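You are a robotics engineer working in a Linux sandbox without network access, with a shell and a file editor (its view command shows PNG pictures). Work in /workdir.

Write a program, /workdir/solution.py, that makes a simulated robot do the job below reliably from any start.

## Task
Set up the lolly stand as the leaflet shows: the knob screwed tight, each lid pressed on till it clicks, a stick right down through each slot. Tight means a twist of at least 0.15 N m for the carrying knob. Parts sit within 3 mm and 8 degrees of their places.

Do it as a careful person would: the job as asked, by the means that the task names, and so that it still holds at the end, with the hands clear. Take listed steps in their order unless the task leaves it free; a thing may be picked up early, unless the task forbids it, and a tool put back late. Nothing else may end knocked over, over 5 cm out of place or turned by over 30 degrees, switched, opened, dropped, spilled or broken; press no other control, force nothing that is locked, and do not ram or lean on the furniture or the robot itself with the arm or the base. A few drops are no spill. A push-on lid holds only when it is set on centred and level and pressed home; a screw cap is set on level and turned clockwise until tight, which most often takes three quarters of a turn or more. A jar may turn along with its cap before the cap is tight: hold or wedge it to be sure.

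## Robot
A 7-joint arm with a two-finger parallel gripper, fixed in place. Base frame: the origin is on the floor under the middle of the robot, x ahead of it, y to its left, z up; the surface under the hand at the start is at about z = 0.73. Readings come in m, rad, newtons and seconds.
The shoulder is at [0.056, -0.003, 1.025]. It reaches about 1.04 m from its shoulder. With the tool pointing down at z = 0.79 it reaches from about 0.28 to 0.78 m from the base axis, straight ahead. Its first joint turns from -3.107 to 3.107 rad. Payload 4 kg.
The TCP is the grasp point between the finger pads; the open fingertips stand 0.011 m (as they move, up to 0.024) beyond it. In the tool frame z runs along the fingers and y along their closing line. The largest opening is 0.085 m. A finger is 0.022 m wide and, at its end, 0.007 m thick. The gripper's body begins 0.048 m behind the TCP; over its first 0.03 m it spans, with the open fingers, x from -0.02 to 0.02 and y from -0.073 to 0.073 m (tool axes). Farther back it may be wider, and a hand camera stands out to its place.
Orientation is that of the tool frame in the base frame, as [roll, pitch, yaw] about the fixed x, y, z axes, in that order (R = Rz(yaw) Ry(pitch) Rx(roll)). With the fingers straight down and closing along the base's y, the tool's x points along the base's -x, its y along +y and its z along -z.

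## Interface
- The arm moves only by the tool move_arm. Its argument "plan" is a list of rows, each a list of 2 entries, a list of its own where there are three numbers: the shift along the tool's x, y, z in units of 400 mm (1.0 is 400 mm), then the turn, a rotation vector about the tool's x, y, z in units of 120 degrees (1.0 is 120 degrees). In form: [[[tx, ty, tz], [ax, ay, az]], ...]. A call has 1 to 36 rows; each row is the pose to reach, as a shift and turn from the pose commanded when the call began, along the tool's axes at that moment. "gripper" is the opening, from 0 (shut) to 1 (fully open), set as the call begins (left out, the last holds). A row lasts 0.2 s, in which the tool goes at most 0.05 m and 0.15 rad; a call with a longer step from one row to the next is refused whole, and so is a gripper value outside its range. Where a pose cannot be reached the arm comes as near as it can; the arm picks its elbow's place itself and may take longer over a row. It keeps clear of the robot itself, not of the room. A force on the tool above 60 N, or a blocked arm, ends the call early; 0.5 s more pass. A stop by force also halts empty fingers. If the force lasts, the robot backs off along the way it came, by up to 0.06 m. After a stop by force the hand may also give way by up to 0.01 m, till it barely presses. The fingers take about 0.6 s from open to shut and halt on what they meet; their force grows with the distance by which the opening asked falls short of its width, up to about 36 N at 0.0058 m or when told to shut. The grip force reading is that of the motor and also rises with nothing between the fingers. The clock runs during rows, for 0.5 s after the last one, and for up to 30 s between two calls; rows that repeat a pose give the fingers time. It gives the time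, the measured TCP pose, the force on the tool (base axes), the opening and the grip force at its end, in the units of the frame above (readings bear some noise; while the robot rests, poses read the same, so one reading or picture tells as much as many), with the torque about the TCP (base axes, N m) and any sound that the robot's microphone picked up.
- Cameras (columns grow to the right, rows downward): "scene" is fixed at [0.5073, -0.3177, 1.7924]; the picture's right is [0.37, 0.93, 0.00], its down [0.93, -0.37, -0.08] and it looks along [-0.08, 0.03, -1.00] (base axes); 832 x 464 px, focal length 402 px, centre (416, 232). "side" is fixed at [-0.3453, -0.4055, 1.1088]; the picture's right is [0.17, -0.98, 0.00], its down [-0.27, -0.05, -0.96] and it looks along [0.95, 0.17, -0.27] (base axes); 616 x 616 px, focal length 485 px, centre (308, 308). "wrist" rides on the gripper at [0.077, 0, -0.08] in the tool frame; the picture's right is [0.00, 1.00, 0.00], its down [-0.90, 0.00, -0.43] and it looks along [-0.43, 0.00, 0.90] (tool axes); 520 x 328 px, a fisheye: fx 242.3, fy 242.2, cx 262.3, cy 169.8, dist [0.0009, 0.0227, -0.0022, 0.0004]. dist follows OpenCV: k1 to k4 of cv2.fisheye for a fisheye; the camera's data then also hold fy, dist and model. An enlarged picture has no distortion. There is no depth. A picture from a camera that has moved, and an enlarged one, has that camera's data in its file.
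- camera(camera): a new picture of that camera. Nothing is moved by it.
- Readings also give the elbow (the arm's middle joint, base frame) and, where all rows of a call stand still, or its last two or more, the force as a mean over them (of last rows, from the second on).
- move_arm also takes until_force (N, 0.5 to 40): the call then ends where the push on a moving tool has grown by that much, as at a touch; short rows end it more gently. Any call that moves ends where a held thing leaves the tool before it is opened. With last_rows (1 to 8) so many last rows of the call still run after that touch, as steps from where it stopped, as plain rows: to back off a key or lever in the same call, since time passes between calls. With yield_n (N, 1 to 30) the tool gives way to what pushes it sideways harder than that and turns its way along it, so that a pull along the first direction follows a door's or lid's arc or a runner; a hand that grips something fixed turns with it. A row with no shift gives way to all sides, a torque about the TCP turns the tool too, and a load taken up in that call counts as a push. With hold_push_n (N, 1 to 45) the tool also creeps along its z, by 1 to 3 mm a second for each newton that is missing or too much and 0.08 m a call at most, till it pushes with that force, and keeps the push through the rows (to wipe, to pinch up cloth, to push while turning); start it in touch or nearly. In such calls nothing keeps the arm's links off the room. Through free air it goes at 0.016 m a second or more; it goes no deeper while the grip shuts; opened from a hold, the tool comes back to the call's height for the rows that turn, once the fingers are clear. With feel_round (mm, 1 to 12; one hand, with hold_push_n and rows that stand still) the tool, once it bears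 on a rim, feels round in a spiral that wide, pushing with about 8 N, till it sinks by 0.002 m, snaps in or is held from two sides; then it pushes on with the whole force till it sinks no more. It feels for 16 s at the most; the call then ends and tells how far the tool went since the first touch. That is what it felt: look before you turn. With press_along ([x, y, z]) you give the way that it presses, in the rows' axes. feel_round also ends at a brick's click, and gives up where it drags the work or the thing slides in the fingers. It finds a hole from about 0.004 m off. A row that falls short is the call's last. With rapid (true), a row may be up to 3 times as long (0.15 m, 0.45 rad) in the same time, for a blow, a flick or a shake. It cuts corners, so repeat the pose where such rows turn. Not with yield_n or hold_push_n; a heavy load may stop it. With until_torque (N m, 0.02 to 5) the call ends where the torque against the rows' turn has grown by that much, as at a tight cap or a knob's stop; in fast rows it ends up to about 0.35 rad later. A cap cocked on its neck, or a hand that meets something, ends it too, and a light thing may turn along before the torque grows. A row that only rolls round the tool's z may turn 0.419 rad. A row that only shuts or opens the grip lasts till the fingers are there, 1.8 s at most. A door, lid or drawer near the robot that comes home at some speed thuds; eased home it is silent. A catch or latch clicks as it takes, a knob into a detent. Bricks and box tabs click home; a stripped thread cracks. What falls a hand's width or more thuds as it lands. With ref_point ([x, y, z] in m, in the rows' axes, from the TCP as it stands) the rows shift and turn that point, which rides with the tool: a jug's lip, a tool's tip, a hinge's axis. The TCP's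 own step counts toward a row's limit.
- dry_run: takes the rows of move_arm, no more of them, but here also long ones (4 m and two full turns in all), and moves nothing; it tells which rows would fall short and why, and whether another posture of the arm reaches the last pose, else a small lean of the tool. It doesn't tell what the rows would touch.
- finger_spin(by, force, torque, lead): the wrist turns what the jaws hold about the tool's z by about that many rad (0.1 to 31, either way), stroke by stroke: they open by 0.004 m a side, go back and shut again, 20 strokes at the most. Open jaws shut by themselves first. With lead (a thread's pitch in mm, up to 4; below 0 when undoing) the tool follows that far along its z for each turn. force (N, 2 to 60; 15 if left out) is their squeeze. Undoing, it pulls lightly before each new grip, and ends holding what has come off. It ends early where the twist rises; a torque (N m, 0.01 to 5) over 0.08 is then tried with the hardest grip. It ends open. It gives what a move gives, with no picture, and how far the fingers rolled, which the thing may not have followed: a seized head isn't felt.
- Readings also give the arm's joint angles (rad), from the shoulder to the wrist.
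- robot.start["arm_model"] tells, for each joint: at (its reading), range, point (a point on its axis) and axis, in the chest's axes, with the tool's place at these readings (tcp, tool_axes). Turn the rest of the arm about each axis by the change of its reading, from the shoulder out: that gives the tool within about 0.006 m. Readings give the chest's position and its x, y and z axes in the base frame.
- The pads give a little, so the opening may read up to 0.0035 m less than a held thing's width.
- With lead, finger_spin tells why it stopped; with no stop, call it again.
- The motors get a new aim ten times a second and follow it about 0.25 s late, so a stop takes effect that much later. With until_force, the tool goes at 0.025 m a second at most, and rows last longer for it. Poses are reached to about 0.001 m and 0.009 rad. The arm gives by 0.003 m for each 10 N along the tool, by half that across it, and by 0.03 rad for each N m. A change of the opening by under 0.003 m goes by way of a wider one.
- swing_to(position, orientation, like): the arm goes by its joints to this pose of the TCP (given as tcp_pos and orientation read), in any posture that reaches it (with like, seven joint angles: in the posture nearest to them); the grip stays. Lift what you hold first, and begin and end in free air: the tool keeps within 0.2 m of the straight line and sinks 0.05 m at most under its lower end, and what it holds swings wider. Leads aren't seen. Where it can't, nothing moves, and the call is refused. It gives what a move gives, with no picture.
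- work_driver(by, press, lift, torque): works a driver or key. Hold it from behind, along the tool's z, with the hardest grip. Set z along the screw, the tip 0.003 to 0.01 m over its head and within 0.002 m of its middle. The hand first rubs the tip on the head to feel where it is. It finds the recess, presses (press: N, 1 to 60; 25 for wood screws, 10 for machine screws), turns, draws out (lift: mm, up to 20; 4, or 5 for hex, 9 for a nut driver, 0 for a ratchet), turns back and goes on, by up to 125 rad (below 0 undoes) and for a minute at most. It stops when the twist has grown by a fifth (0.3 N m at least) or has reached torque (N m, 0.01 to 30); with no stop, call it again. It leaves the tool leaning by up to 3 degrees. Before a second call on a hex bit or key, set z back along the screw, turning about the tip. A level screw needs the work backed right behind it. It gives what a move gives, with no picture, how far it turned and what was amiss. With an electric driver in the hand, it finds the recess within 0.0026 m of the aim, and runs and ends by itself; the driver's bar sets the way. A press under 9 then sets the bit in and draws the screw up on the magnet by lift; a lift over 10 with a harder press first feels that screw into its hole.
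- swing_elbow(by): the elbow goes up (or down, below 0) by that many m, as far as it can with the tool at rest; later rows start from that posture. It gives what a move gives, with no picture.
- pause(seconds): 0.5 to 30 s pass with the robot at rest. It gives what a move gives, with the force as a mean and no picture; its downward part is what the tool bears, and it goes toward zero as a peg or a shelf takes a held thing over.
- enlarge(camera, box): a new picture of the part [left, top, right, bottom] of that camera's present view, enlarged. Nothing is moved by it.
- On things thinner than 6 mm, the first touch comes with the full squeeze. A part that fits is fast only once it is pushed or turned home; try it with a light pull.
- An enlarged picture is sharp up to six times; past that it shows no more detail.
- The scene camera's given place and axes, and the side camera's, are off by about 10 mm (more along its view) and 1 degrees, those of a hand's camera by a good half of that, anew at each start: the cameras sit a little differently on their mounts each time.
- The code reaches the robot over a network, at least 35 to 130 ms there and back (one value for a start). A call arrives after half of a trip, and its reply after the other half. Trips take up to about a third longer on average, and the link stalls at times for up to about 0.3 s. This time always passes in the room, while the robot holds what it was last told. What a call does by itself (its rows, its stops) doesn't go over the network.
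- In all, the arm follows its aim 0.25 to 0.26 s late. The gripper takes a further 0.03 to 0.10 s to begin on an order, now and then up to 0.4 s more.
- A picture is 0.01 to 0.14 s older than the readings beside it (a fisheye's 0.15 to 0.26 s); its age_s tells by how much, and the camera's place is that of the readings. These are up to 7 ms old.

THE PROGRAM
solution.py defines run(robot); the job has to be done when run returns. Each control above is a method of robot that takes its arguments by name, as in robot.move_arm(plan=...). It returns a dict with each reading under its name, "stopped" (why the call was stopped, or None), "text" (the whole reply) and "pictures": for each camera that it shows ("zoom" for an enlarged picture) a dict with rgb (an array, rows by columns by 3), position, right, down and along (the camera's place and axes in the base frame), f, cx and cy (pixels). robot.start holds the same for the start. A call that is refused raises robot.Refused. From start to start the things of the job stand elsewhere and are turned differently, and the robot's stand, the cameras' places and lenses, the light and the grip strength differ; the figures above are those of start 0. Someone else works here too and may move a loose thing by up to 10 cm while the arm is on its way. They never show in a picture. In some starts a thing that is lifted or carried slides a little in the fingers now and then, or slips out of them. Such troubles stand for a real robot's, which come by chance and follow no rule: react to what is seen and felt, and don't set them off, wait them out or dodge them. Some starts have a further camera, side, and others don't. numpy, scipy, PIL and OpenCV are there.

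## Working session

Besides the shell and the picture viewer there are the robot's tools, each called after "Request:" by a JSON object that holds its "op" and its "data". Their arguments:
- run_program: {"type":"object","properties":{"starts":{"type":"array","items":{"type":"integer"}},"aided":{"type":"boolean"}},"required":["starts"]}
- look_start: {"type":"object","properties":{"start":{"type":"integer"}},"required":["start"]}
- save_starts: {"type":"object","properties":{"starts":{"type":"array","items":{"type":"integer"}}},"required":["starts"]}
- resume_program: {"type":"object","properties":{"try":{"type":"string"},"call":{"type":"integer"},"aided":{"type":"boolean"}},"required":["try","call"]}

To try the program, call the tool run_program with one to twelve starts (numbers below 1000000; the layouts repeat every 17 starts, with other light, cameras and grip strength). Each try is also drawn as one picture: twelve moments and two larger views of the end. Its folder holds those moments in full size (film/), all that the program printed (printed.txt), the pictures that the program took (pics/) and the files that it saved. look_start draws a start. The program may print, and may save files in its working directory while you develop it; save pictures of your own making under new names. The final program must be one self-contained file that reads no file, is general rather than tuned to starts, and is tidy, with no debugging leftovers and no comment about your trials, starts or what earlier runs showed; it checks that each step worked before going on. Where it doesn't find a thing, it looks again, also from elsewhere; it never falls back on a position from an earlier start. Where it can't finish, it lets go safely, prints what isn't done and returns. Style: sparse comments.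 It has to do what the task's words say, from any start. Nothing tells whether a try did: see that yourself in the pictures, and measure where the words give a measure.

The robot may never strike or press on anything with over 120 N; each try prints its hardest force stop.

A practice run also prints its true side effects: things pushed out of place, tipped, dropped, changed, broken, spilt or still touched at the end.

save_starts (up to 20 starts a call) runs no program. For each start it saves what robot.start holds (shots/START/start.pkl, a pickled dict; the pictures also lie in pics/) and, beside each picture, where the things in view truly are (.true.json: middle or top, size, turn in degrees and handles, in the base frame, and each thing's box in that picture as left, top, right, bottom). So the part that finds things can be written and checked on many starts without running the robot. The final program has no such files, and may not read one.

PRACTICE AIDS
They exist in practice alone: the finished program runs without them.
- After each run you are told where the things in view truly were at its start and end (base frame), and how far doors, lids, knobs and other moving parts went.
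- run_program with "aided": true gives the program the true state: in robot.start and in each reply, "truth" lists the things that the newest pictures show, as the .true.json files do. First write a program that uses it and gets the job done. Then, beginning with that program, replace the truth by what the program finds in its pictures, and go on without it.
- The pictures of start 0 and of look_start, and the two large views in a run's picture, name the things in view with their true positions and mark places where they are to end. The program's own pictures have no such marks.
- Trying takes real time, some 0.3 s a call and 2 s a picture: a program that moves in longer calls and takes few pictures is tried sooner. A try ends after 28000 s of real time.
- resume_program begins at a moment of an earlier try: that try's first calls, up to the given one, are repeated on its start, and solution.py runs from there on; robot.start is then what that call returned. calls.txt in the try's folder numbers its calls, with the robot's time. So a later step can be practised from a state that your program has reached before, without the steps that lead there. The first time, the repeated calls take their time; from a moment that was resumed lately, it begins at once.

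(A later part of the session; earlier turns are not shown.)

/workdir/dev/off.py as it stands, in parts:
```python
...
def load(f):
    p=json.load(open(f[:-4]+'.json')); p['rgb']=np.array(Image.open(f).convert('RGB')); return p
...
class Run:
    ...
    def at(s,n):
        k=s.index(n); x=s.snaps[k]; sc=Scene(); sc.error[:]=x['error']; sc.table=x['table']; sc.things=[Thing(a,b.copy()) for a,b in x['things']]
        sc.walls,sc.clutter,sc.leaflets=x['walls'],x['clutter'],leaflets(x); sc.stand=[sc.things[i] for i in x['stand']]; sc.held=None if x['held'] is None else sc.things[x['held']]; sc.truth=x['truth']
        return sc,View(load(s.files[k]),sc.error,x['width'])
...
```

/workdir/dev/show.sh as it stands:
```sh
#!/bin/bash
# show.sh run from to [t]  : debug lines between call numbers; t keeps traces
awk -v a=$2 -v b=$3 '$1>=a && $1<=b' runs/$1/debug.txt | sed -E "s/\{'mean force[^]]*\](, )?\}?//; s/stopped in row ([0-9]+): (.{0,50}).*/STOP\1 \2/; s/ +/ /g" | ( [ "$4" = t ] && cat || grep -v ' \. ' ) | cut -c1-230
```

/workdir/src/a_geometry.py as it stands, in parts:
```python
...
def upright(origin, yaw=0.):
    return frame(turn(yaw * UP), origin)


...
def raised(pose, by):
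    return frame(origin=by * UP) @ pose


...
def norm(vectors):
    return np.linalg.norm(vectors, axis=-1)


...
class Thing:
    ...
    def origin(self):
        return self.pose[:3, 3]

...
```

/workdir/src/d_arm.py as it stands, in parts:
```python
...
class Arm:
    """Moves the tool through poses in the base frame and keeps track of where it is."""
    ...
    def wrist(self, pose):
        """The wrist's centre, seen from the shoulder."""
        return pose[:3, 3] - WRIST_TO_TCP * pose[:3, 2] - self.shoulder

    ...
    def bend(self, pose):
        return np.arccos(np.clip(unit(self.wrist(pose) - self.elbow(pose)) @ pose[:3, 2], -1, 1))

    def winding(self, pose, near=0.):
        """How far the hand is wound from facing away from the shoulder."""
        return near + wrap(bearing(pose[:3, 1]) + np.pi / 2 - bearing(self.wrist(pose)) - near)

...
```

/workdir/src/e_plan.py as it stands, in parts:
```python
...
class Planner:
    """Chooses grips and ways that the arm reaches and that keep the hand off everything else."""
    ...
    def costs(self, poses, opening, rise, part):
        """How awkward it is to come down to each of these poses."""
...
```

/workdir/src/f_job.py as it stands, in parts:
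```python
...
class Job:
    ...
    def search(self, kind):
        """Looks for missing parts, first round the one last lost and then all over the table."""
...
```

Request:
{"op": "run_program", "data": {"starts": [61,62,63,64,65,66,67,68,69,70,71,72], "aided": true}}

```text
start 61: the program ran to its end; ended at 915 s after 395 calls; force stops 0; side effects: none; picture: runs/023_start61/film.png
truly, at the start (base frame, m): lolly stand base middle [0.667, 0.025, 0.777], turned -164.0 degrees; ring holder middle [0.725, 0.25, 0.741], turned -60.0 degrees; lolly mould middle [0.594, -0.204, 0.767], turned 119.0 degrees; lolly stick middle [0.717, -0.191, 0.795], turned -6.0 degrees; lolly mould middle [0.397, -0.265, 0.767], turned -4.0 degrees; lolly stick middle [0.713, -0.223, 0.795], turned -6.0 degrees; lolly mould middle [0.576, -0.286, 0.767], turned 49.0 degrees; lolly stick middle [0.71, -0.257, 0.795], turned -6.0 degrees; lolly mould middle [0.413, 0.01, 0.767], turned 48.0 degrees; lolly stick middle [0.706, -0.286, 0.795], turned -6.0 degrees; lolly mould middle [0.424, -0.132, 0.767], turned 66.0 degrees; lolly stick middle [0.702, -0.32, 0.795], turned -6.0 degrees; lolly mould middle [0.501, -0.123, 0.767], turned -101.0 degrees; lolly stick middle [0.699, -0.35, 0.795], turned -6.0 degrees; carrying knob middle [0.503, 0.102, 0.759], turned 111.0 degrees; mould lid middle [0.372, 0.236, 0.741], turned 109.0 degrees
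truly, at the end (base frame, m): lolly stand base middle [0.666, 0.024, 0.777], turned -165.0 degrees; ring holder middle [0.666, 0.024, 0.798], turned -104.0 degrees; lolly mould middle [0.62, 0.067, 0.776], turned 100.0 degrees; lolly stick middle [0.68, 0.084, 0.799], turned 16.0 degrees; lolly mould middle [0.651, -0.037, 0.776], turned 109.0 degrees; lolly stick middle [0.71, -0.021, 0.799], turned 17.0 degrees; lolly mould middle [0.711, -0.02, 0.776], turned 78.0 degrees; lolly stick middle [0.65, -0.038, 0.799], turned 16.0 degrees; lolly mould middle [0.606, 0.006, 0.776], turned 48.0 degrees; lolly stick middle [0.605, 0.005, 0.799], turned 17.0 degrees; lolly mould middle [0.68, 0.084, 0.776], turned 120.0 degrees; lolly stick middle [0.724, 0.04, 0.799], turned 17.0 degrees; lolly mould middle [0.725, 0.041, 0.776], turned -71.0 degrees; lolly stick middle [0.62, 0.066, 0.799], turned 16.0 degrees; carrying knob middle [0.666, 0.024, 0.838], turned 83.0 degrees; mould lid middle [0.68, 0.084, 0.814], turned -164.0 degrees
The lolly stand is set up.

start 62: the program ran to its end; ended at 892 s after 404 calls; force stops 0; side effects: none; picture: runs/023_start62/film.png
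truly, at the start (base frame, m): lolly stand base middle [0.607, 0.034, 0.777], turned 1.0 degrees; ring holder middle [0.741, 0.303, 0.741], turned -62.0 degrees; lolly mould middle [0.736, 0.113, 0.767], turned 96.0 degrees; lolly stick middle [0.737, -0.023, 0.795], turned -1.0 degrees; lolly mould middle [0.609, -0.265, 0.767], turned 136.0 degrees; lolly stick middle [0.736, -0.055, 0.795], turned -1.0 degrees; lolly mould middle [0.468, 0.035, 0.767], turned -68.0 degrees; lolly stick middle [0.735, -0.089, 0.795], turned -1.0 degrees; lolly mould middle [0.425, 0.152, 0.767], turned -127.0 degrees; lolly stick middle [0.734, -0.119, 0.795], turned -1.0 degrees; lolly mould middle [0.612, -0.104, 0.767], turned 170.0 degrees; lolly stick middle [0.733, -0.153, 0.795], turned -1.0 degrees; lolly mould middle [0.478, -0.052, 0.767], turned -69.0 degrees; lolly stick middle [0.733, -0.183, 0.795], turned -1.0 degrees; carrying knob middle [0.402, 0.067, 0.759], turned 149.0 degrees; mould lid middle [0.5, 0.375, 0.741], turned -90.0 degrees
truly, at the end (base frame, m): lolly stand base middle [0.608, 0.036, 0.777], turned -2.0 degrees; ring holder middle [0.607, 0.036, 0.798], turned -62.0 degrees; lolly mould middle [0.545, 0.038, 0.776], turned 100.0 degrees; lolly stick middle [0.545, 0.038, 0.799], turned -4.0 degrees; lolly mould middle [0.669, 0.033, 0.776], turned 149.0 degrees; lolly stick middle [0.578, 0.089, 0.799], turned -2.0 degrees; lolly mould middle [0.64, 0.088, 0.776], turned -16.0 degrees; lolly stick middle [0.639, 0.088, 0.799], turned -3.0 degrees; lolly mould middle [0.575, -0.017, 0.776], turned -93.0 degrees; lolly stick middle [0.636, -0.02, 0.799], turned 0.0 degrees; lolly mould middle [0.636, -0.02, 0.776], turned 115.0 degrees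; lolly stick middle [0.668, 0.033, 0.799], turned -1.0 degrees; lolly mould middle [0.578, 0.09, 0.776], turned -122.0 degrees; lolly stick middle [0.576, -0.017, 0.799], turned -3.0 degrees; carrying knob middle [0.608, 0.036, 0.838], turned 118.0 degrees; mould lid middle [0.669, 0.033, 0.814], turned -2.0 degrees
The lolly stand is set up.

start 63: the program ran to its end; ended at 887 s after 387 calls; force stops 0; side effects: none; picture: runs/023_start63/film.png
truly, at the start (base frame, m): lolly stand base middle [0.589, -0.411, 0.777], turned -139.0 degrees; ring holder middle [0.827, -0.345, 0.741], turned -109.0 degrees; lolly mould middle [0.417, -0.752, 0.767], turned 49.0 degrees; lolly stick middle [0.425, -0.532, 0.795], turned -33.0 degrees; lolly mould middle [0.456, -0.312, 0.767], turned 112.0 degrees; lolly stick middle [0.408, -0.559, 0.795], turned -33.0 degrees; lolly mould middle [0.254, -0.426, 0.767], turned 0.0 degrees; lolly stick middle [0.389, -0.587, 0.795], turned -33.0 degrees; lolly mould middle [0.572, -0.605, 0.767], turned -65.0 degrees; lolly stick middle [0.373, -0.612, 0.795], turned -33.0 degrees; lolly mould middle [0.392, -0.462, 0.767], turned -61.0 degrees; lolly stick middle [0.354, -0.641, 0.795], turned -33.0 degrees; lolly mould middle [0.221, -0.55, 0.767], turned 81.0 degrees; lolly stick middle [0.337, -0.666, 0.795], turned -33.0 degrees; carrying knob middle [0.493, -0.23, 0.759], turned -124.0 degrees; mould lid middle [0.623, -0.104, 0.741], turned -95.0 degrees
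truly, at the end (base frame, m): lolly stand base middle [0.591, -0.408, 0.777], turned -140.0 degrees; ring holder middle [0.591, -0.409, 0.798], turned -140.0 degrees; lolly mould middle [0.543, -0.449, 0.776], turned 127.0 degrees; lolly stick middle [0.649, -0.431, 0.799], turned -20.0 degrees; lolly mould middle [0.648, -0.431, 0.776], turned 130.0 degrees; lolly stick middle [0.531, -0.389, 0.799], turned -19.0 degrees; lolly mould middle [0.602, -0.471, 0.776], turned 15.0 degrees; lolly stick middle [0.602, -0.472, 0.799], turned -20.0 degrees; lolly mould middle [0.531, -0.388, 0.776], turned -54.0 degrees; lolly stick middle [0.637, -0.37, 0.799], turned -20.0 degrees; lolly mould middle [0.579, -0.349, 0.776], turned -93.0 degrees; lolly stick middle [0.542, -0.45, 0.799], turned -19.0 degrees; lolly mould middle [0.637, -0.37, 0.776], turned 166.0 degrees; lolly stick middle [0.579, -0.349, 0.799], turned -21.0 degrees; carrying knob middle [0.591, -0.408, 0.838], turned -113.0 degrees; mould lid middle [0.579, -0.349, 0.814], turned -21.0 degrees
The lolly stand is set up.

start 64: the program ran to its end; ended at 921 s after 422 calls; force stops 0; side effects: none; picture: runs/023_start64/film.png
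truly, at the start (base frame, m): lolly stand base middle [0.589, 0.289, 0.777], turned -9.0 degrees; ring holder middle [0.725, 0.55, 0.741], turned -60.0 degrees; lolly mould middle [0.618, 0.033, 0.767], turned -98.0 degrees; lolly stick middle [0.725, 0.161, 0.795], turned 0.0 degrees; lolly mould middle [0.542, 0.058, 0.767], turned -35.0 degrees; lolly stick middle [0.725, 0.129, 0.795], turned 0.0 degrees; lolly mould middle [0.496, 0.156, 0.767], turned -99.0 degrees; lolly stick middle [0.725, 0.095, 0.795], turned 0.0 degrees; lolly mould middle [0.822, 0.027, 0.767], turned 175.0 degrees; lolly stick middle [0.725, 0.065, 0.795], turned 0.0 degrees; lolly mould middle [0.431, 0.304, 0.767], turned 90.0 degrees; lolly stick middle [0.725, 0.031, 0.795], turned 0.0 degrees; lolly mould middle [0.662, -0.057, 0.767], turned 174.0 degrees; lolly stick middle [0.725, 0.001, 0.795], turned 0.0 degrees; carrying knob middle [0.451, 0.364, 0.759], turned -130.0 degrees; mould lid middle [0.407, 0.623, 0.741], turned -88.0 degrees
truly, at the end (base frame, m): lolly stand base middle [0.589, 0.288, 0.777], turned -9.0 degrees; ring holder middle [0.59, 0.288, 0.798], turned -129.0 degrees; lolly mould middle [0.566, 0.346, 0.776], turned -33.0 degrees; lolly stick middle [0.528, 0.297, 0.799], turned 52.0 degrees; lolly mould middle [0.613, 0.23, 0.776], turned 69.0 degrees; lolly stick middle [0.55, 0.24, 0.799], turned 53.0 degrees; lolly mould middle [0.528, 0.297, 0.776], turned -122.0 degrees; lolly stick middle [0.63, 0.336, 0.799], turned 51.0 degrees; lolly mould middle [0.55, 0.24, 0.776], turned -163.0 degrees; lolly stick middle [0.652, 0.278, 0.799], turned 51.0 degrees; lolly mould middle [0.629, 0.336, 0.776], turned 104.0 degrees; lolly stick middle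 [0.613, 0.23, 0.799], turned 51.0 degrees; lolly mould middle [0.652, 0.278, 0.776], turned 141.0 degrees; lolly stick middle [0.566, 0.346, 0.799], turned 52.0 degrees; carrying knob middle [0.589, 0.288, 0.838], turned -160.0 degrees; mould lid middle [0.566, 0.346, 0.814], turned -130.0 degrees
The lolly stand is set up.

start 65: the program ran to its end; ended at 911 s after 407 calls; force stops 0; side effects: none; picture: runs/023_start65/film.png
truly, at the start (base frame, m): lolly stand base middle [0.656, 0.107, 0.777], turned 49.0 degrees; ring holder middle [0.725, 0.35, 0.741], turned -60.0 degrees; lolly mould middle [0.514, -0.136, 0.767], turned -109.0 degrees; lolly stick middle [0.748, -0.038, 0.795], turned 1.0 degrees; lolly mould middle [0.491, 0.033, 0.767], turned -121.0 degrees; lolly stick middle [0.748, -0.07, 0.795], turned 1.0 degrees; lolly mould middle [0.355, -0.096, 0.767], turned -37.0 degrees; lolly stick middle [0.749, -0.104, 0.795], turned 1.0 degrees; lolly mould middle [0.639, -0.246, 0.767], turned 53.0 degrees; lolly stick middle [0.749, -0.134, 0.795], turned 1.0 degrees; lolly mould middle [0.383, 0.042, 0.767], turned -163.0 degrees; lolly stick middle [0.75, -0.168, 0.795], turned 1.0 degrees; lolly mould middle [0.665, -0.062, 0.767], turned 143.0 degrees; lolly stick middle [0.75, -0.198, 0.795], turned 1.0 degrees; carrying knob middle [0.454, 0.113, 0.759], turned 9.0 degrees; mould lid middle [0.299, 0.336, 0.741], turned 38.0 degrees
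truly, at the end (base frame, m): lolly stand base middle [0.655, 0.107, 0.777], turned 48.0 degrees; ring holder middle [0.655, 0.107, 0.798], turned -70.0 degrees; lolly mould middle [0.634, 0.166, 0.776], turned 18.0 degrees; lolly stick middle [0.714, 0.095, 0.799], turned -10.0 degrees; lolly mould middle [0.715, 0.095, 0.776], turned -144.0 degrees; lolly stick middle [0.676, 0.048, 0.799], turned -9.0 degrees; lolly mould middle [0.593, 0.118, 0.776], turned -29.0 degrees; lolly stick middle [0.694, 0.155, 0.799], turned -10.0 degrees; lolly mould middle [0.616, 0.059, 0.776], turned 80.0 degrees; lolly stick middle [0.634, 0.166, 0.799], turned -8.0 degrees; lolly mould middle [0.675, 0.048, 0.776], turned 166.0 degrees; lolly stick middle [0.593, 0.118, 0.799], turned -10.0 degrees; lolly mould middle [0.694, 0.155, 0.776], turned 177.0 degrees; lolly stick middle [0.615, 0.059, 0.799], turned -10.0 degrees; carrying knob middle [0.655, 0.107, 0.838], turned 22.0 degrees; mould lid middle [0.634, 0.166, 0.814], turned -9.0 degrees
The lolly stand is set up.

start 66: the program ran to its end; ended at 941 s after 416 calls; force stops 0; side effects: none; picture: runs/023_start66/film.png
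truly, at the start (base frame, m): lolly stand base middle [0.615, 0.115, 0.777], turned -90.0 degrees; ring holder middle [0.725, 0.35, 0.741], turned -60.0 degrees; lolly mould middle [0.613, -0.006, 0.767], turned 91.0 degrees; lolly stick middle [0.74, -0.016, 0.795], turned -9.0 degrees; lolly mould middle [0.591, -0.208, 0.767], turned 23.0 degrees; lolly stick middle [0.736, -0.047, 0.795], turned -9.0 degrees; lolly mould middle [0.379, 0.016, 0.767], turned 102.0 degrees; lolly stick middle [0.731, -0.081, 0.795], turned -9.0 degrees; lolly mould middle [0.464, 0.107, 0.767], turned 131.0 degrees; lolly stick middle [0.726, -0.11, 0.795], turned -9.0 degrees; lolly mould middle [0.582, -0.098, 0.767], turned 22.0 degrees; lolly stick middle [0.721, -0.144, 0.795], turned -9.0 degrees; lolly mould middle [0.397, -0.131, 0.767], turned 152.0 degrees; lolly stick middle [0.717, -0.174, 0.795], turned -9.0 degrees; carrying knob middle [0.479, 0.199, 0.759], turned -82.0 degrees; mould lid middle [0.498, 0.401, 0.741], turned -77.0 degrees
truly, at the end (base frame, m): lolly stand base middle [0.614, 0.115, 0.777], turned -90.0 degrees; ring holder middle [0.613, 0.115, 0.798], turned -90.0 degrees; lolly mould middle [0.666, 0.083, 0.776], turned 167.0 degrees; lolly stick middle [0.613, 0.175, 0.799], turned 30.0 degrees; lolly mould middle [0.666, 0.145, 0.776], turned 45.0 degrees; lolly stick middle [0.612, 0.05, 0.799], turned 28.0 degrees; lolly mould middle [0.56, 0.084, 0.776], turned 110.0 degrees; lolly stick middle [0.666, 0.144, 0.799], turned 30.0 degrees; lolly mould middle [0.613, 0.175, 0.776], turned -154.0 degrees; lolly stick middle [0.56, 0.084, 0.799], turned 28.0 degrees; lolly mould middle [0.613, 0.051, 0.776], turned 119.0 degrees; lolly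 stick middle [0.559, 0.144, 0.799], turned 30.0 degrees; lolly mould middle [0.559, 0.145, 0.776], turned 81.0 degrees; lolly stick middle [0.666, 0.083, 0.799], turned 29.0 degrees; carrying knob middle [0.614, 0.115, 0.838], turned -103.0 degrees; mould lid middle [0.666, 0.145, 0.814], turned 30.0 degrees
The lolly stand is set up.

start 67: the program ran to its end; ended at 839 s after 378 calls; force stops 0; side effects: none; picture: runs/023_start67/film.png
truly, at the start (base frame, m): lolly stand base middle [0.666, 0.122, 0.777], turned 2.0 degrees; ring holder middle [0.735, 0.352, 0.741], turned -59.0 degrees; lolly mould middle [0.441, 0.069, 0.767], turned -77.0 degrees; lolly stick middle [0.695, -0.068, 0.795], turned 9.0 degrees; lolly mould middle [0.523, -0.088, 0.767], turned -170.0 degrees; lolly stick middle [0.7, -0.099, 0.795], turned 9.0 degrees; lolly mould middle [0.535, 0.111, 0.767], turned 180.0 degrees; lolly stick middle [0.705, -0.133, 0.795], turned 9.0 degrees; lolly mould middle [0.471, -0.185, 0.767], turned 76.0 degrees; lolly stick middle [0.709, -0.163, 0.795], turned 9.0 degrees; lolly mould middle [0.438, -0.106, 0.767], turned -3.0 degrees; lolly stick middle [0.714, -0.197, 0.795], turned 9.0 degrees; lolly mould middle [0.392, -0.229, 0.767], turned 86.0 degrees; lolly stick middle [0.719, -0.226, 0.795], turned 9.0 degrees; carrying knob middle [0.515, 0.187, 0.759], turned -125.0 degrees; mould lid middle [0.338, 0.277, 0.741], turned 20.0 degrees
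truly, at the end (base frame, m): lolly stand base middle [0.666, 0.122, 0.777], turned 1.0 degrees; ring holder middle [0.665, 0.122, 0.798], turned -59.0 degrees; lolly mould middle [0.694, 0.177, 0.776], turned -59.0 degrees; lolly stick middle [0.694, 0.178, 0.799], turned 1.0 degrees; lolly mould middle [0.727, 0.123, 0.776], turned -163.0 degrees; lolly stick middle [0.696, 0.069, 0.799], turned 2.0 degrees; lolly mould middle [0.603, 0.12, 0.776], turned -180.0 degrees; lolly stick middle [0.632, 0.174, 0.799], turned 1.0 degrees; lolly mould middle [0.633, 0.174, 0.776], turned 40.0 degrees; lolly stick middle [0.603, 0.119, 0.799], turned 0.0 degrees; lolly mould middle [0.697, 0.069, 0.776], turned -8.0 degrees; lolly stick middle [0.726, 0.122, 0.799], turned 0.0 degrees; lolly mould middle [0.635, 0.068, 0.776], turned -176.0 degrees; lolly stick middle [0.634, 0.067, 0.799], turned 1.0 degrees; carrying knob middle [0.666, 0.122, 0.838], turned 169.0 degrees; mould lid middle [0.727, 0.123, 0.814], turned 1.0 degrees
The lolly stand is set up.

start 68: the program ran to its end; ended at 868 s after 381 calls; force stops 0; side effects: none; picture: runs/023_start68/film.png
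truly, at the start (base frame, m): lolly stand base middle [0.598, -0.36, 0.777], turned -137.0 degrees; ring holder middle [0.831, -0.265, 0.741], turned -105.0 degrees; lolly mould middle [0.415, -0.345, 0.767], turned -107.0 degrees; lolly stick middle [0.521, -0.53, 0.795], turned -35.0 degrees; lolly mould middle [0.223, -0.395, 0.767], turned 147.0 degrees; lolly stick middle [0.502, -0.556, 0.795], turned -35.0 degrees; lolly mould middle [0.273, -0.314, 0.767], turned -64.0 degrees; lolly stick middle [0.483, -0.585, 0.795], turned -35.0 degrees; lolly mould middle [0.459, -0.444, 0.767], turned 38.0 degrees; lolly stick middle [0.466, -0.609, 0.795], turned -35.0 degrees; lolly mould middle [0.307, -0.416, 0.767], turned 17.0 degrees; lolly stick middle [0.446, -0.637, 0.795], turned -35.0 degrees; lolly mould middle [0.339, -0.562, 0.767], turned -49.0 degrees; lolly stick middle [0.429, -0.662, 0.795], turned -35.0 degrees; carrying knob middle [0.524, -0.162, 0.759], turned -2.0 degrees; mould lid middle [0.655, -0.13, 0.741], turned 100.0 degrees
truly, at the end (base frame, m): lolly stand base middle [0.597, -0.36, 0.777], turned -137.0 degrees; ring holder middle [0.597, -0.359, 0.798], turned -138.0 degrees; lolly mould middle [0.657, -0.377, 0.776], turned -90.0 degrees; lolly stick middle [0.61, -0.421, 0.799], turned -17.0 degrees; lolly mould middle [0.643, -0.317, 0.776], turned -139.0 degrees; lolly stick middle [0.552, -0.401, 0.799], turned -17.0 degrees; lolly mould middle [0.539, -0.34, 0.776], turned -28.0 degrees; lolly stick middle [0.539, -0.341, 0.799], turned -18.0 degrees; lolly mould middle [0.552, -0.4, 0.776], turned -11.0 degrees; lolly stick middle [0.657, -0.377, 0.799], turned -18.0 degrees; lolly mould middle [0.611, -0.421,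 0.776], turned 29.0 degrees; lolly stick middle [0.585, -0.299, 0.799], turned -18.0 degrees; lolly mould middle [0.585, -0.299, 0.776], turned -44.0 degrees; lolly stick middle [0.642, -0.317, 0.799], turned -17.0 degrees; carrying knob middle [0.597, -0.36, 0.838], turned -25.0 degrees; mould lid middle [0.611, -0.421, 0.814], turned -17.0 degrees
The lolly stand is set up.

start 69: the program ran to its end; ended at 859 s after 381 calls; force stops 0; side effects: none; picture: runs/023_start69/film.png
truly, at the start (base frame, m): lolly stand base middle [0.615, 0.023, 0.777], turned -90.0 degrees; ring holder middle [0.725, 0.25, 0.741], turned -60.0 degrees; lolly mould middle [0.451, -0.222, 0.767], turned -119.0 degrees; lolly stick middle [0.727, -0.104, 0.795], turned -5.0 degrees; lolly mould middle [0.736, -0.025, 0.767], turned 9.0 degrees; lolly stick middle [0.724, -0.136, 0.795], turned -5.0 degrees; lolly mould middle [0.689, -0.349, 0.767], turned -178.0 degrees; lolly stick middle [0.721, -0.17, 0.795], turned -5.0 degrees; lolly mould middle [0.502, -0.144, 0.767], turned -165.0 degrees; lolly stick middle [0.718, -0.2, 0.795], turned -5.0 degrees; lolly mould middle [0.587, -0.196, 0.767], turned 72.0 degrees; lolly stick middle [0.715, -0.234, 0.795], turned -5.0 degrees; lolly mould middle [0.803, -0.304, 0.767], turned -67.0 degrees; lolly stick middle [0.712, -0.263, 0.795], turned -5.0 degrees; carrying knob middle [0.381, -0.053, 0.759], turned -146.0 degrees; mould lid middle [0.474, 0.273, 0.741], turned 92.0 degrees
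truly, at the end (base frame, m): lolly stand base middle [0.613, 0.024, 0.777], turned -89.0 degrees; ring holder middle [0.613, 0.024, 0.798], turned -90.0 degrees; lolly mould middle [0.612, -0.039, 0.776], turned -179.0 degrees; lolly stick middle [0.611, 0.087, 0.799], turned 31.0 degrees; lolly mould middle [0.559, -0.007, 0.776], turned 76.0 degrees; lolly stick middle [0.666, -0.007, 0.799], turned 31.0 degrees; lolly mould middle [0.666, -0.007, 0.776], turned -153.0 degrees; lolly stick middle [0.612, -0.039, 0.799], turned 31.0 degrees; lolly mould middle [0.612, 0.087, 0.776], turned -59.0 degrees; lolly stick middle [0.559, -0.008, 0.799], turned 31.0 degrees; lolly mould middle [0.666, 0.056, 0.776], turned 121.0 degrees; lolly stick middle [0.665, 0.056, 0.799], turned 31.0 degrees; lolly mould middle [0.558, 0.054, 0.776], turned -66.0 degrees; lolly stick middle [0.558, 0.054, 0.799], turned 30.0 degrees; carrying knob middle [0.613, 0.024, 0.838], turned -151.0 degrees; mould lid middle [0.666, -0.007, 0.814], turned 31.0 degrees
The lolly stand is set up.

start 70: the program ran to its end; ended at 896 s after 399 calls; force stops 0; side effects: none; picture: runs/023_start70/film.png
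truly, at the start (base frame, m): lolly stand base middle [0.637, -0.01, 0.777], turned 176.0 degrees; ring holder middle [0.732, 0.24, 0.741], turned -54.0 degrees; lolly mould middle [0.548, -0.149, 0.767], turned 12.0 degrees; lolly stick middle [0.742, -0.148, 0.795], turned -5.0 degrees; lolly mould middle [0.422, -0.09, 0.767], turned 128.0 degrees; lolly stick middle [0.739, -0.18, 0.795], turned -5.0 degrees; lolly mould middle [0.643, -0.171, 0.767], turned -29.0 degrees; lolly stick middle [0.735, -0.214, 0.795], turned -5.0 degrees; lolly mould middle [0.429, -0.349, 0.767], turned -96.0 degrees; lolly stick middle [0.733, -0.243, 0.795], turned -5.0 degrees; lolly mould middle [0.54, -0.215, 0.767], turned -94.0 degrees; lolly stick middle [0.729, -0.278, 0.795], turned -5.0 degrees; lolly mould middle [0.441, -0.274, 0.767], turned 169.0 degrees; lolly stick middle [0.727, -0.307, 0.795], turned -5.0 degrees; carrying knob middle [0.441, 0.054, 0.759], turned -140.0 degrees; mould lid middle [0.498, 0.294, 0.741], turned 3.0 degrees
truly, at the end (base frame, m): lolly stand base middle [0.697, -0.031, 0.777], turned 177.0 degrees; ring holder middle [0.697, -0.031, 0.798], turned -63.0 degrees; lolly mould middle [0.731, 0.02, 0.776], turned 36.0 degrees; lolly stick middle [0.73, 0.02, 0.799], turned -5.0 degrees; lolly mould middle [0.668, 0.024, 0.776], turned -144.0 degrees; lolly stick middle [0.724, -0.087, 0.799], turned -2.0 degrees; lolly mould middle [0.635, -0.028, 0.776], turned -17.0 degrees; lolly stick middle [0.668, 0.023, 0.799], turned -2.0 degrees; lolly mould middle [0.758, -0.035, 0.776], turned -54.0 degrees; lolly stick middle [0.662, -0.084, 0.799], turned -4.0 degrees; lolly mould middle [0.662, -0.084, 0.776], turned 29.0 degrees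; lolly stick middle [0.635, -0.028, 0.799], turned -4.0 degrees; lolly mould middle [0.724, -0.087, 0.776], turned -163.0 degrees; lolly stick middle [0.757, -0.036, 0.799], turned -3.0 degrees; carrying knob middle [0.697, -0.031, 0.838], turned -164.0 degrees; mould lid middle [0.724, -0.087, 0.814], turned -2.0 degrees
The lolly stand is set up.

start 71: the program ran to its end; ended at 848 s after 376 calls; force stops 0; side effects: none; picture: runs/023_start71/film.png
truly, at the start (base frame, m): lolly stand base middle [0.671, 0.107, 0.777], turned -87.0 degrees; ring holder middle [0.735, 0.348, 0.741], turned -60.0 degrees; lolly mould middle [0.486, 0.137, 0.767], turned -85.0 degrees; lolly stick middle [0.725, -0.061, 0.795], turned -1.0 degrees; lolly mould middle [0.839, -0.227, 0.767], turned -14.0 degrees; lolly stick middle [0.724, -0.093, 0.795], turned -1.0 degrees; lolly mould middle [0.398, -0.125, 0.767], turned 34.0 degrees; lolly stick middle [0.724, -0.127, 0.795], turned -1.0 degrees; lolly mould middle [0.529, -0.055, 0.767], turned 119.0 degrees; lolly stick middle [0.724, -0.157, 0.795], turned -1.0 degrees; lolly mould middle [0.54, 0.025, 0.767], turned -154.0 degrees; lolly stick middle [0.723, -0.191, 0.795], turned -1.0 degrees; lolly mould middle [0.584, -0.153, 0.767], turned -94.0 degrees; lolly stick middle [0.723, -0.221, 0.795], turned -1.0 degrees; carrying knob middle [0.418, 0.095, 0.759], turned -21.0 degrees; mould lid middle [0.487, 0.442, 0.741], turned -176.0 degrees
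truly, at the end (base frame, m): lolly stand base middle [0.674, 0.114, 0.777], turned -89.0 degrees; ring holder middle [0.674, 0.114, 0.798], turned -89.0 degrees; lolly mould middle [0.728, 0.084, 0.776], turned -98.0 degrees; lolly stick middle [0.726, 0.145, 0.799], turned 31.0 degrees; lolly mould middle [0.62, 0.145, 0.776], turned 9.0 degrees; lolly stick middle [0.728, 0.083, 0.799], turned 31.0 degrees; lolly mould middle [0.62, 0.083, 0.776], turned 91.0 degrees; lolly stick middle [0.672, 0.175, 0.799], turned 32.0 degrees; lolly mould middle [0.726, 0.146, 0.776], turned 157.0 degrees; lolly stick middle [0.674, 0.052, 0.799], turned 31.0 degrees; lolly mould middle [0.674, 0.053, 0.776], turned 149.0 degrees; lolly stick middle [0.619, 0.083, 0.799], turned 34.0 degrees; lolly mould middle [0.672, 0.176, 0.776], turned -25.0 degrees; lolly stick middle [0.62, 0.144, 0.799], turned 32.0 degrees; carrying knob middle [0.674, 0.114, 0.838], turned -41.0 degrees; mould lid middle [0.62, 0.145, 0.814], turned -148.0 degrees
The lolly stand is set up.

start 72: the program ran to its end; ended at 888 s after 380 calls; force stops 0; side effects: none; picture: runs/023_start72/film.png
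truly, at the start (base frame, m): lolly stand base middle [0.639, 0.005, 0.777], turned -109.0 degrees; ring holder middle [0.725, 0.258, 0.741], turned -60.0 degrees; lolly mould middle [0.587, -0.176, 0.767], turned 35.0 degrees; lolly stick middle [0.725, -0.139, 0.795], turned 0.0 degrees; lolly mould middle [0.422, -0.062, 0.767], turned -58.0 degrees; lolly stick middle [0.725, -0.171, 0.795], turned 0.0 degrees; lolly mould middle [0.451, -0.198, 0.767], turned 101.0 degrees; lolly stick middle [0.725, -0.205, 0.795], turned 0.0 degrees; lolly mould middle [0.525, -0.286, 0.767], turned -149.0 degrees; lolly stick middle [0.725, -0.235, 0.795], turned 0.0 degrees; lolly mould middle [0.875, -0.272, 0.767], turned 43.0 degrees; lolly stick middle [0.725, -0.269, 0.795], turned 0.0 degrees; lolly mould middle [0.608, -0.313, 0.767], turned 14.0 degrees; lolly stick middle [0.725, -0.299, 0.795], turned 0.0 degrees; carrying knob middle [0.472, 0.073, 0.759], turned -114.0 degrees; mould lid middle [0.443, 0.314, 0.741], turned 113.0 degrees
truly, at the end (base frame, m): lolly stand base middle [0.639, 0.006, 0.777], turned -109.0 degrees; ring holder middle [0.639, 0.007, 0.798], turned -109.0 degrees; lolly mould middle [0.658, 0.066, 0.776], turned 121.0 degrees; lolly stick middle [0.68, -0.04, 0.799], turned 11.0 degrees; lolly mould middle [0.7, 0.02, 0.776], turned -30.0 degrees; lolly stick middle [0.658, 0.066, 0.799], turned 11.0 degrees; lolly mould middle [0.598, 0.054, 0.776], turned 82.0 degrees; lolly stick middle [0.62, -0.05, 0.799], turned 12.0 degrees; lolly mould middle [0.62, -0.051, 0.776], turned -48.0 degrees; lolly stick middle [0.579, -0.005, 0.799], turned 11.0 degrees; lolly mould middle [0.579, -0.005, 0.776], turned 54.0 degrees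; lolly stick middle [0.7, 0.02, 0.799], turned 12.0 degrees; lolly mould middle [0.681, -0.04, 0.776], turned 41.0 degrees; lolly stick middle [0.599, 0.053, 0.799], turned 11.0 degrees; carrying knob middle [0.639, 0.006, 0.838], turned -132.0 degrees; mould lid middle [0.579, -0.005, 0.814], turned -168.0 degrees
The lolly stand is set up.
```

```bash
cd /workdir; for d in runs/023*; do echo "${d#runs/}: $(grep -hE 'SETBACK|SLID|DROPPED|followed|borne' $d/debug.txt | sed -E 's/ +/ /g; s/^ //' | cut -c1-110 | tr '\n' ';')"; done; dev/show.sh 023_start70 19 56 | grep -E 'base|stand|SETBACK|holder' | cut -c1-140; grep -E ' stand share' runs/023_start71/debug.txt | cut -c1-90 | head -12
```

```text
023_start61: 75 329.4 borne 0.24;220 593.3 SETBACK the lid is not where it was;
023_start62: 73 314.7 borne 0.27;270 662.6 SETBACK the lid cannot be set in as it is held;
023_start63: 73 334.2 borne 0.24;
023_start64: 74 322.2 borne 0.28;291 698.3 SETBACK the lid cannot be set in as it is held;347 791.5 SETBACK stopped in row 6: the held thing left the tool; the commanded pose is now the measured one;348 791.5 DROPPED [0.7252 0.0006 0.7377] [([0.727, 0.0, 0.795], 3)];402 886.7 SETBACK the stick is not between the fingers;
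023_start65: 76 324.7 borne 0.23;225 590.8 SETBACK the lid is not where it was;
023_start66: 73 317.9 borne 0.27;131 419.3 SETBACK stopped in row 11: the held thing left the tool; the commanded pose is now the measured one;132 419.3 DROPPED [ 0.3958 -0.1301 0.7297] [];272 672.5 SETBACK stopped in row 9: the held thing left the tool; the commanded pose is now the measured one;273 672.5 DROPPED [0.3142 0.3024 0.7297] [];
023_start67: 70 310.0 borne 0.26;
023_start68: 74 332.7 borne 0.21;
023_start69: 75 329.3 borne 0.28;
023_start70: 30 64.8 followed base 0.3938 shift [ 62.5 -17.5 0. ] turn [ 0. -0. 0.];83 332.9 borne 0.25;
023_start71: 73 315.8 borne 0.28;
023_start72: 78 337.0 borne 0.24;
 20 41.7 base score 0.5567 0.6257
 20 41.7 vs truth holder [-1. -1.1 -0.2] yaw -0.1 tilt 0.0 0
 20 41.7 vs truth base [-1. -1. -0.4] yaw 4.0 tilt 0.0 0
 22 53.8 stand shares [0.35 0.14 0.11 0.17 0.08 0.11 0.12 0.07 0.1 0.06 0.09 0.1 0.1 0.06 0.13 0.14]
 30 64.8 followed base 0.3938 shift [ 62.5 -17.5 0. ] turn [ 0. -0. 0.]
 32 67.1 stand shares [0.35 0.92]
 33 67.1 vs truth base [ 0.3 -0.5 -0.4] yaw -0.4 tilt 0.0 0
 33 67.1 grip holder [0.731 0.2389 0.7298] tilt 0.12 heading 0.2334 cost 0.4523
 35 71.6 located holder share 0.95 shift [0.2 0.4 0. ] turn [-0. 0. 0.]
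 35 71.6 vs truth holder [-0.9 -0.8 -0.2] yaw -0.1 tilt 0.0 0
 38 74.4 located holder share 0.95 shift [0.1 0.1 0. ] turn [-0. -0. -0.]
 38 74.4 vs truth holder [-0.7 -0.7 -0.2] yaw -0.1 tilt 0.0 0
 42 80.3 in hand holder [0.9 0.91 0.91 0.29 0.34 0.28 0.28 0.22 0.38 0.33 0.35 0.25 0.31 0.29 0.26 0.24 0.34 0.3 0.25 0.33 0.34 0.3 0.27 0.1
 42 80.3 vs truth holder [-0.1 -0.3 0.5] yaw 0.3 tilt 0.2 0
 42 80.3 stand share 0.62 shift [-0.5 -0.4 0. ] turn [-0. -0. 0.]
 42 80.3 vs truth base [-0.2 -0.9 -0.4] yaw -0.4 tilt 0.0 0
 50 93.4 stand shares [0.35 0.91]
 50 93.4 seated holder share 0.93 shift [-0.3 -0.3 0.4] turn [-0. 0. -0.4]
 50 93.4 vs truth holder [-0.5 -0.2 -0.7] yaw 0.2 tilt 0.0 0
 52 96.0 stand shares [0.35 0.88]
 52 96.0 vs truth base [-0.2 -1. -0.4] yaw -0.4 tilt 0.0 0
 52 96.0 vs truth holder [-0.4 -0.3 -0.7] yaw 0.2 tilt 0.0 0
 21   49.9 stand shares [0.35 0.81]
 31   62.7 stand share 0.78 shift [-0.8  0.3  0. ] turn [ 0. -0. -0.]
 39   75.8 stand shares [0.35 0.89]
 41   78.1 stand shares [0.35 0.88]
 50   90.3 stand share 0.83 shift [-0.7 -0.3 -0. ] turn [-0.  -0.   0.1]
 78  321.2 stand shares [0.35 0.84]
 87  340.4 stand share 0.84 shift [-0.6  0.1 -0. ] turn [ 0.  -0.  -0.1]
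102  366.6 stand share 0.94 shift [-0.4 -0.5  0. ] turn [-0.  -0.   0.1]
119  395.2 stand share 0.75 shift [ 0.4 -0.3  0. ] turn [-0.   0.   0.2]
135  422.1 stand share 0.82 shift [0.  1.4 0. ] turn [ 0.   0.  -0.2]
150  447.4 stand share 0.59 shift [-0.6 -0.4  0. ] turn [-0.  0. -0.]
165  472.5 stand share 0.64 shift [ 0.4 -0.3  0. ] turn [0.  0.  0.1]
```

View /workdir/runs/023_start70/film.png

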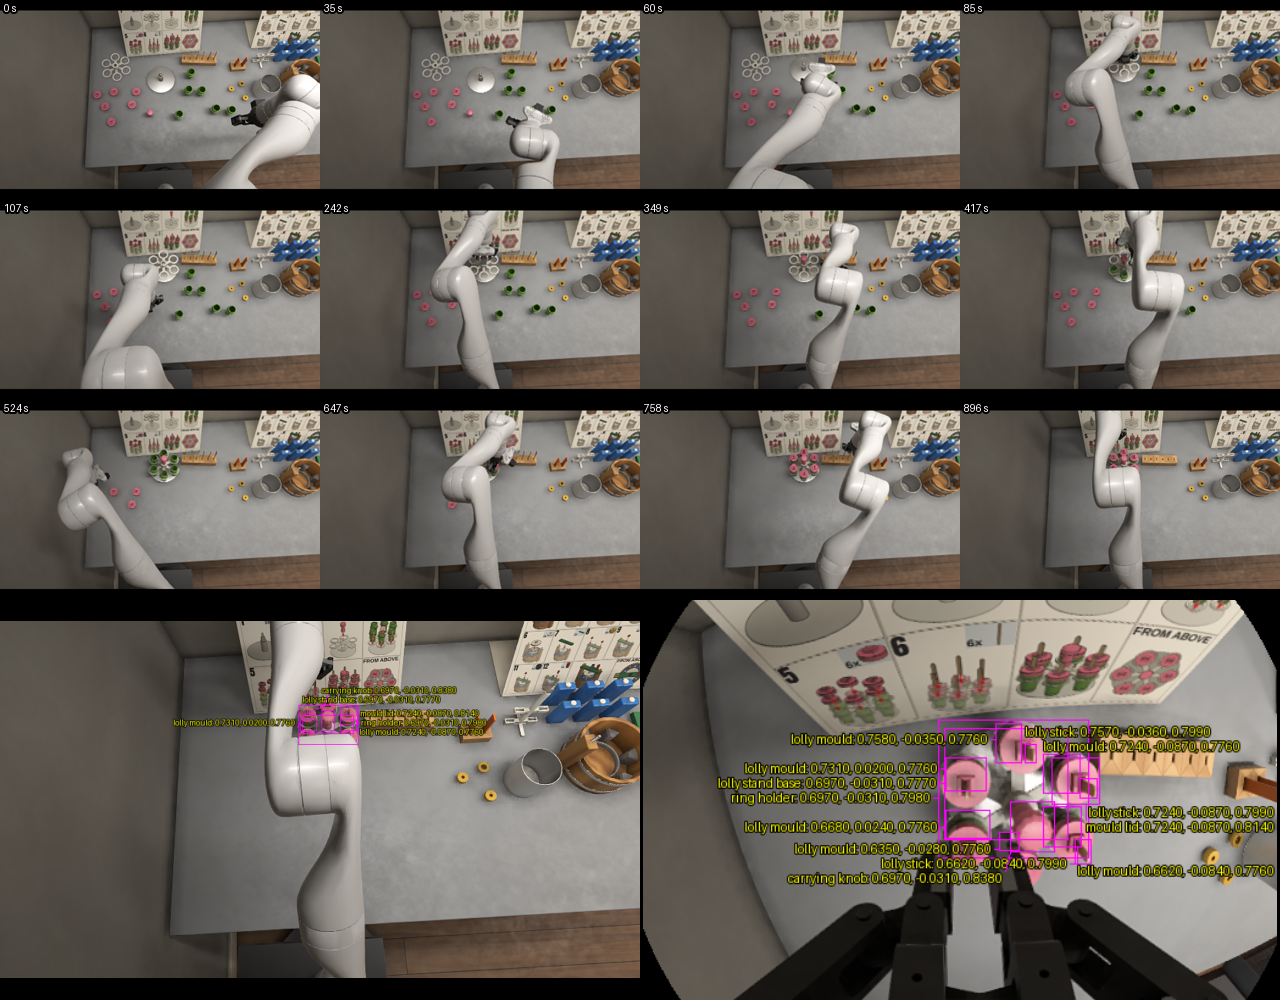

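```bash
cd /workdir && dev/show.sh 023_start70 19 22 t | grep ' \. ' | cut -c1-150; echo; dev/show.sh 023_start62 255 285 | grep -vE 'vs truth (mould|holder)' | cut -c1-130; echo; dev/show.sh 023_start64 278 305 | grep -vE 'vs truth (mould|holder)' | cut -c1-130; grep -hE ' stand share' runs/023_start71/debug.txt | awk '{print $1,$5,$7,$8,$9,$10}' | tail -12 | tr '\n' ';'
```

```text
 19 41.7 . 15 {} [ 0.6162 -0.2092 0.9831] d [-0.7 -0.6 2.5] F [0.4, 0.4, -0.5] M 0.0 w 0.0851 j [ 0.2 0.5 0.8 1.8 -0.7 0.6 0.6] 
 21 53.8 . 11 {} [ 0.6083 -0.0104 0.8908] d [ 1.4 0.1 -1.5] F [0.5, -0.6, -0.1] M 0.0 w 0.0851 j [ 0.3 0.5 0.5 2. -0.9 0.3 0.8] 

255 630.2 located lid share 0.95 shift [-0.1 0.3 -0. ] turn [ -0. 0. -21.1]
255 630.2 grip lid [0.4481 0.2698 0.7311] tilt -0.15 heading 0.6793 cost 1.4192
257 633.6 located lid share 0.94 shift [ 0.2 -0.4 0. ] turn [-0. 0. 1.]
260 636.8 located lid share 0.93 shift [-0.3 0. 0. ] turn [-0. 0. 0.2]
261 638.6 gripped 0.0442
261 638.6 seat costs [1.2906 inf]
264 646.3 in hand lid [0.96 0.96 0.24 0.28] shift [-0.2 -0.4 1.9] turn [ 0.5 -0.3 0. ]
264 646.3 stand share 0.61 shift [ 1.3 0.3 -0. ] turn [ 0. -0. 0.5]
264 646.3 host mould share 0.87 shift [ 0.1 -0. -0. ] turn [ 0. -0. -0.]
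264 646.3 seat costs [inf inf]
267 655.7 in hand lid [0.98 0.98 0.21 0.24] shift [0.2 0.5 1.9] turn [-0.3 0.2 0. ]
270 662.6 SETBACK the lid cannot be set in as it is held
271 664.0 grip lid [0.4481 0.2693 0.7311] tilt 0 heading 1.7472 cost 1.4334
273 668.9 located lid share 0.94 shift [3.4 3.1 0. ] turn [-0. 0. -0.8]
277 673.2 located lid share 0.93 shift [ 0.2 -0.2 -0. ] turn [ 0. 0. -0.2]
278 675.2 gripped 0.044
278 675.2 seat costs [1.0699 0.9414]
281 679.1 in hand lid [1. 1. 1. 0.22] shift [-0. -0.2 0. ] turn [-0.2 -0.1 0. ]
281 679.1 stand share 0.49 shift [ 0.3 -0.9 -0. ] turn [-0. -0. -0.6]
281 679.1 host mould share 0.60 shift [ 0.2 -0.3 -0. ] turn [-0. -0. 0.]
285 687.1 touch True [-0.0654 1.5287 -0.0403]

279 677.9 located lid share 0.92 shift [-0.6 -1.4 0. ] turn [-0. -0. 1.8]
282 680.9 located lid share 0.90 shift [0.1 0. 0. ] turn [-0. -0. 0.3]
283 682.9 gripped 0.0434
283 682.9 seat costs [0.9441]
286 687.1 in hand lid [0.8 0.8 0.15 0.14] shift [-0.5 0.6 0.9] turn [-0.9 -0.2 -0. ]
286 687.1 stand share 0.75 shift [ 0.7 -1. -0. ] turn [ 0. -0. 0.1]
286 687.1 host mould share 0.75 shift [ 0.1 -0.2 0. ] turn [ 0. -0. 0.]
286 687.1 seat costs [inf]
288 691.4 in hand lid [0.91 0.91 0.18 0.25] shift [-0.5 1. 1.1] turn [-0.5 -0. 0. ]
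291 698.3 SETBACK the lid cannot be set in as it is held
292 699.7 grip lid [0.4279 0.4355 0.7297] tilt -0.45 heading 1.7967 cost 1.5808
294 702.6 located lid share 0.91 shift [-0.1 1.2 0. ] turn [-0. -0. -1.1]
297 705.7 located lid share 0.89 shift [-0.1 0.4 0. ] turn [-0. -0. -0.2]
298 707.5 gripped 0.0435
298 707.5 seat costs [0.962]
301 711.8 in hand lid [0.92 0.92 0.27 0.12] shift [-0.4 -0.1 0.3] turn [-1. -0.2 -0. ]
301 711.8 stand share 0.72 shift [-0.3 -0.4 0. ] turn [-0. 0. -0.1]
301 711.8 host mould share 0.73 shift [ 0.1 -0.2 0. ] turn [ 0. -0. 0.]
305 719.9 touch True [-0.8823 -0.1924 0.1065]
183 0.83 [0.1 0.9 0. ];202 0.76 [-0.6 -1.3 0. ];221 0.59 [0.4 0.9 0. ];240 0.66 [1. 0.4 0. ];259 0.59 [-1.1 -1.5 0. ];276 0.77 [ 0.5 -0.1 -0.;293 0.63 [-0.3 0.7 -0. ];309 0.73 [-0.2 -0. -0. ];324 0.66 [-0. -0.1 -0. ];340 0.59 [-0.3 -0.1 -0. ];354 0.64 [-0.2 -0.2 -0. ];368 0.65 [-0.1 -0.1 -0. ];
```

```bash
cd /workdir && cat > dev/t_seat.py <<'E'
exec(open('/workdir/dev/off.py').read())
class Rb:
    def __init__(s,n): s.start=pickle.load(open(f'shots/{n}/start.pkl','rb'))
for name,n,st in (('023_start62',264,62%17),('023_start64',286,64%17)):
    R=Run(name); sc,v=R.at(n); arm=Arm(Rb(st)); held=sc.held
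    in_hand=inv(v.tool)@held.pose
    lids=[t for t in sc.stand if t.kind=='lid']
    for m in [t for t in sc.stand if t.kind=='mould' and all(norm(t.origin[:2]-l.origin[:2])>.015 for l in lids)]:
        for k in (0,np.pi):
            pose=upright([*m.origin[:2],sc.table+.073],lids[0].yaw+k)@inv(in_hand)
            print(name,m.origin[:2],[(round(float(norm(arm.wrist(p))),3),round(float(arm.bend(p)),2),round(float(arm.winding(p)),2)) for p in (pose,raised(pose,.04))], Planner(arm,sc).costs([pose],.054,.04,held))
E
python dev/t_seat.py
```

```text
023_start62 [ 0.6362 -0.019 ] [(0.563, 0.87, -2.05), (0.572, 0.97, -2.05)] [1.6944]
023_start62 [ 0.6362 -0.019 ] [(0.613, 1.15, 0.94), (0.622, 1.24, 0.94)] [inf]
023_start62 [0.5772 0.0898] [(0.505, 0.72, -2.26), (0.515, 0.82, -2.26)] [inf]
023_start62 [0.5772 0.0898] [(0.57, 1.07, 0.74), (0.579, 1.16, 0.74)] [inf]
023_start64 [0.5289 0.2979] [(0.62, 1.3, 1.03), (0.627, 1.38, 1.03)] [0.9061]
023_start64 [0.5289 0.2979] [(0.534, 0.88, -1.65), (0.542, 0.96, -1.65)] [inf]
```

```bash
cd /workdir && for d in runs/014* runs/015* runs/016* runs/02[1-3]*; do python - $d <<'E'
import sys,re
L=open(sys.argv[1]+'/debug.txt').read().splitlines()
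if any('TEST DROP' in l for l in L): sys.exit()
for k,l in enumerate(L):
    if 'SETBACK' in l and 'left the tool' in l:
        g=[x for x in L[:k] if ' gripped ' in x][-1]; kind=[x for x in L[:k] if ' located ' in x][-1].split()[3]
        tr=[x for x in L[:k] if ' . ' in x]
        pos=lambda x: re.search(r'\[([-\d. ]+)\] d',x).group(1)
        gi=[x for x in tr if x.split()[0]==g.split()[0]][-1]
        print(sys.argv[1][5:],kind,'gripped',g.split()[:2],pos(gi),'left',l.split()[:2],pos(tr[-1]))
E
done; dev/show.sh 023_start66 131 160 | grep -E 'fallen|mould \[|grip |SETBACK' | cut -c1-120; dev/show.sh 023_start66 272 300 | grep -E 'fallen|lid \[|grip |SETBACK' | cut -c1-120
```

```text
014_start34 mould gripped ['142', '433.9']  0.307  -0.4154  0.8161 left ['143', '436.3']  0.4336 -0.4133  0.9194
014_start40 stick gripped ['313', '746.5'] 0.7345 0.0831 0.8595 left ['314', '748.4'] 0.72   0.1189 0.9761
015_start51 stick gripped ['323', '757.9']  0.4795 -0.5837  0.86   left ['324', '759.9']  0.479  -0.5834  0.992 
015_start51 stick gripped ['377', '851.6']  0.5146 -0.5309  0.8607 left ['378', '853.5']  0.5161 -0.5319  0.9803
015_start53 mould gripped ['101', '365.5']  0.4235 -0.0902  0.8097 left ['103', '369.8']  0.6482 -0.0302  0.9637
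015_start55 stick gripped ['387', '875.1']  0.7278 -0.1409  0.8585 left ['388', '877.0']  0.7058 -0.1313  0.9811
023_start64 stick gripped ['346', '789.6'] 0.7262 0.0016 0.8569 left ['347', '791.5']  0.7135 -0.0007  1.0043
023_start66 mould gripped ['129', '414.9']  0.396  -0.1305  0.8091 left ['131', '419.3'] 0.5582 0.1461 0.909 
023_start66 lid gripped ['270', '668.7'] 0.3143 0.307  0.7553 left ['272', '672.5'] 0.5435 0.2068 0.874 
131 419.3 SETBACK STOP11 the held thing left the tool; the commanded pose i
140 430.0 mould [0.5022 0.0488 0.7672] [0.84]
140 430.0 grip mould [0.5022 0.0488 0.7297] tilt 0 heading -0.1309 cost 0.4379
142 434.7 vs truth mould [-0.6 -0. 0.2] yaw tilt 0.0 0
145 437.6 vs truth mould [-0.8 0.1 0.2] yaw tilt 0.0 0
149 443.7 in hand mould [0.85 0.83 0.85 0.52] shift [-0.4 -0.3 0.1] turn [-0. 0.2 0. ]
149 443.7 vs truth mould [-1.3 1.1 -0.2] yaw tilt 0.1 0
154 453.2 vs truth mould [-0.7 0.6 -0.3] yaw tilt 0.0 0
154 453.2 grip mould [0.4634 0.1066 0.7297] tilt 0 heading 0.2618 cost 0.4659
156 458.1 vs truth mould [-0.8 0.1 0.2] yaw tilt 0.0 0
159 460.9 vs truth mould [-1.1 -0.1 0.2] yaw tilt 0.0 0
272 672.5 SETBACK STOP9 the held thing left the tool; the commanded pose i
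281 683.3 lid [0.3801 0.121 0.7407] [0.72 0.49]
281 683.3 grip lid [0.3801 0.121 0.7297] tilt -0.3 heading -1.0472 cost 1.539
283 690.5 grip lid [0.3783 0.1225 0.7297] tilt -0.3 heading 1.2914 cost 1.5006
292 708.4 in hand lid [0.94 0.92 0.15 0.15] shift [ 0.7 -0.5 1.2] turn [ 0.3 0.4 -0. ]
300 720.2 grip lid [0.4545 0.2738 0.7297] tilt 0.5 heading 2.2253 cost 1.788
```

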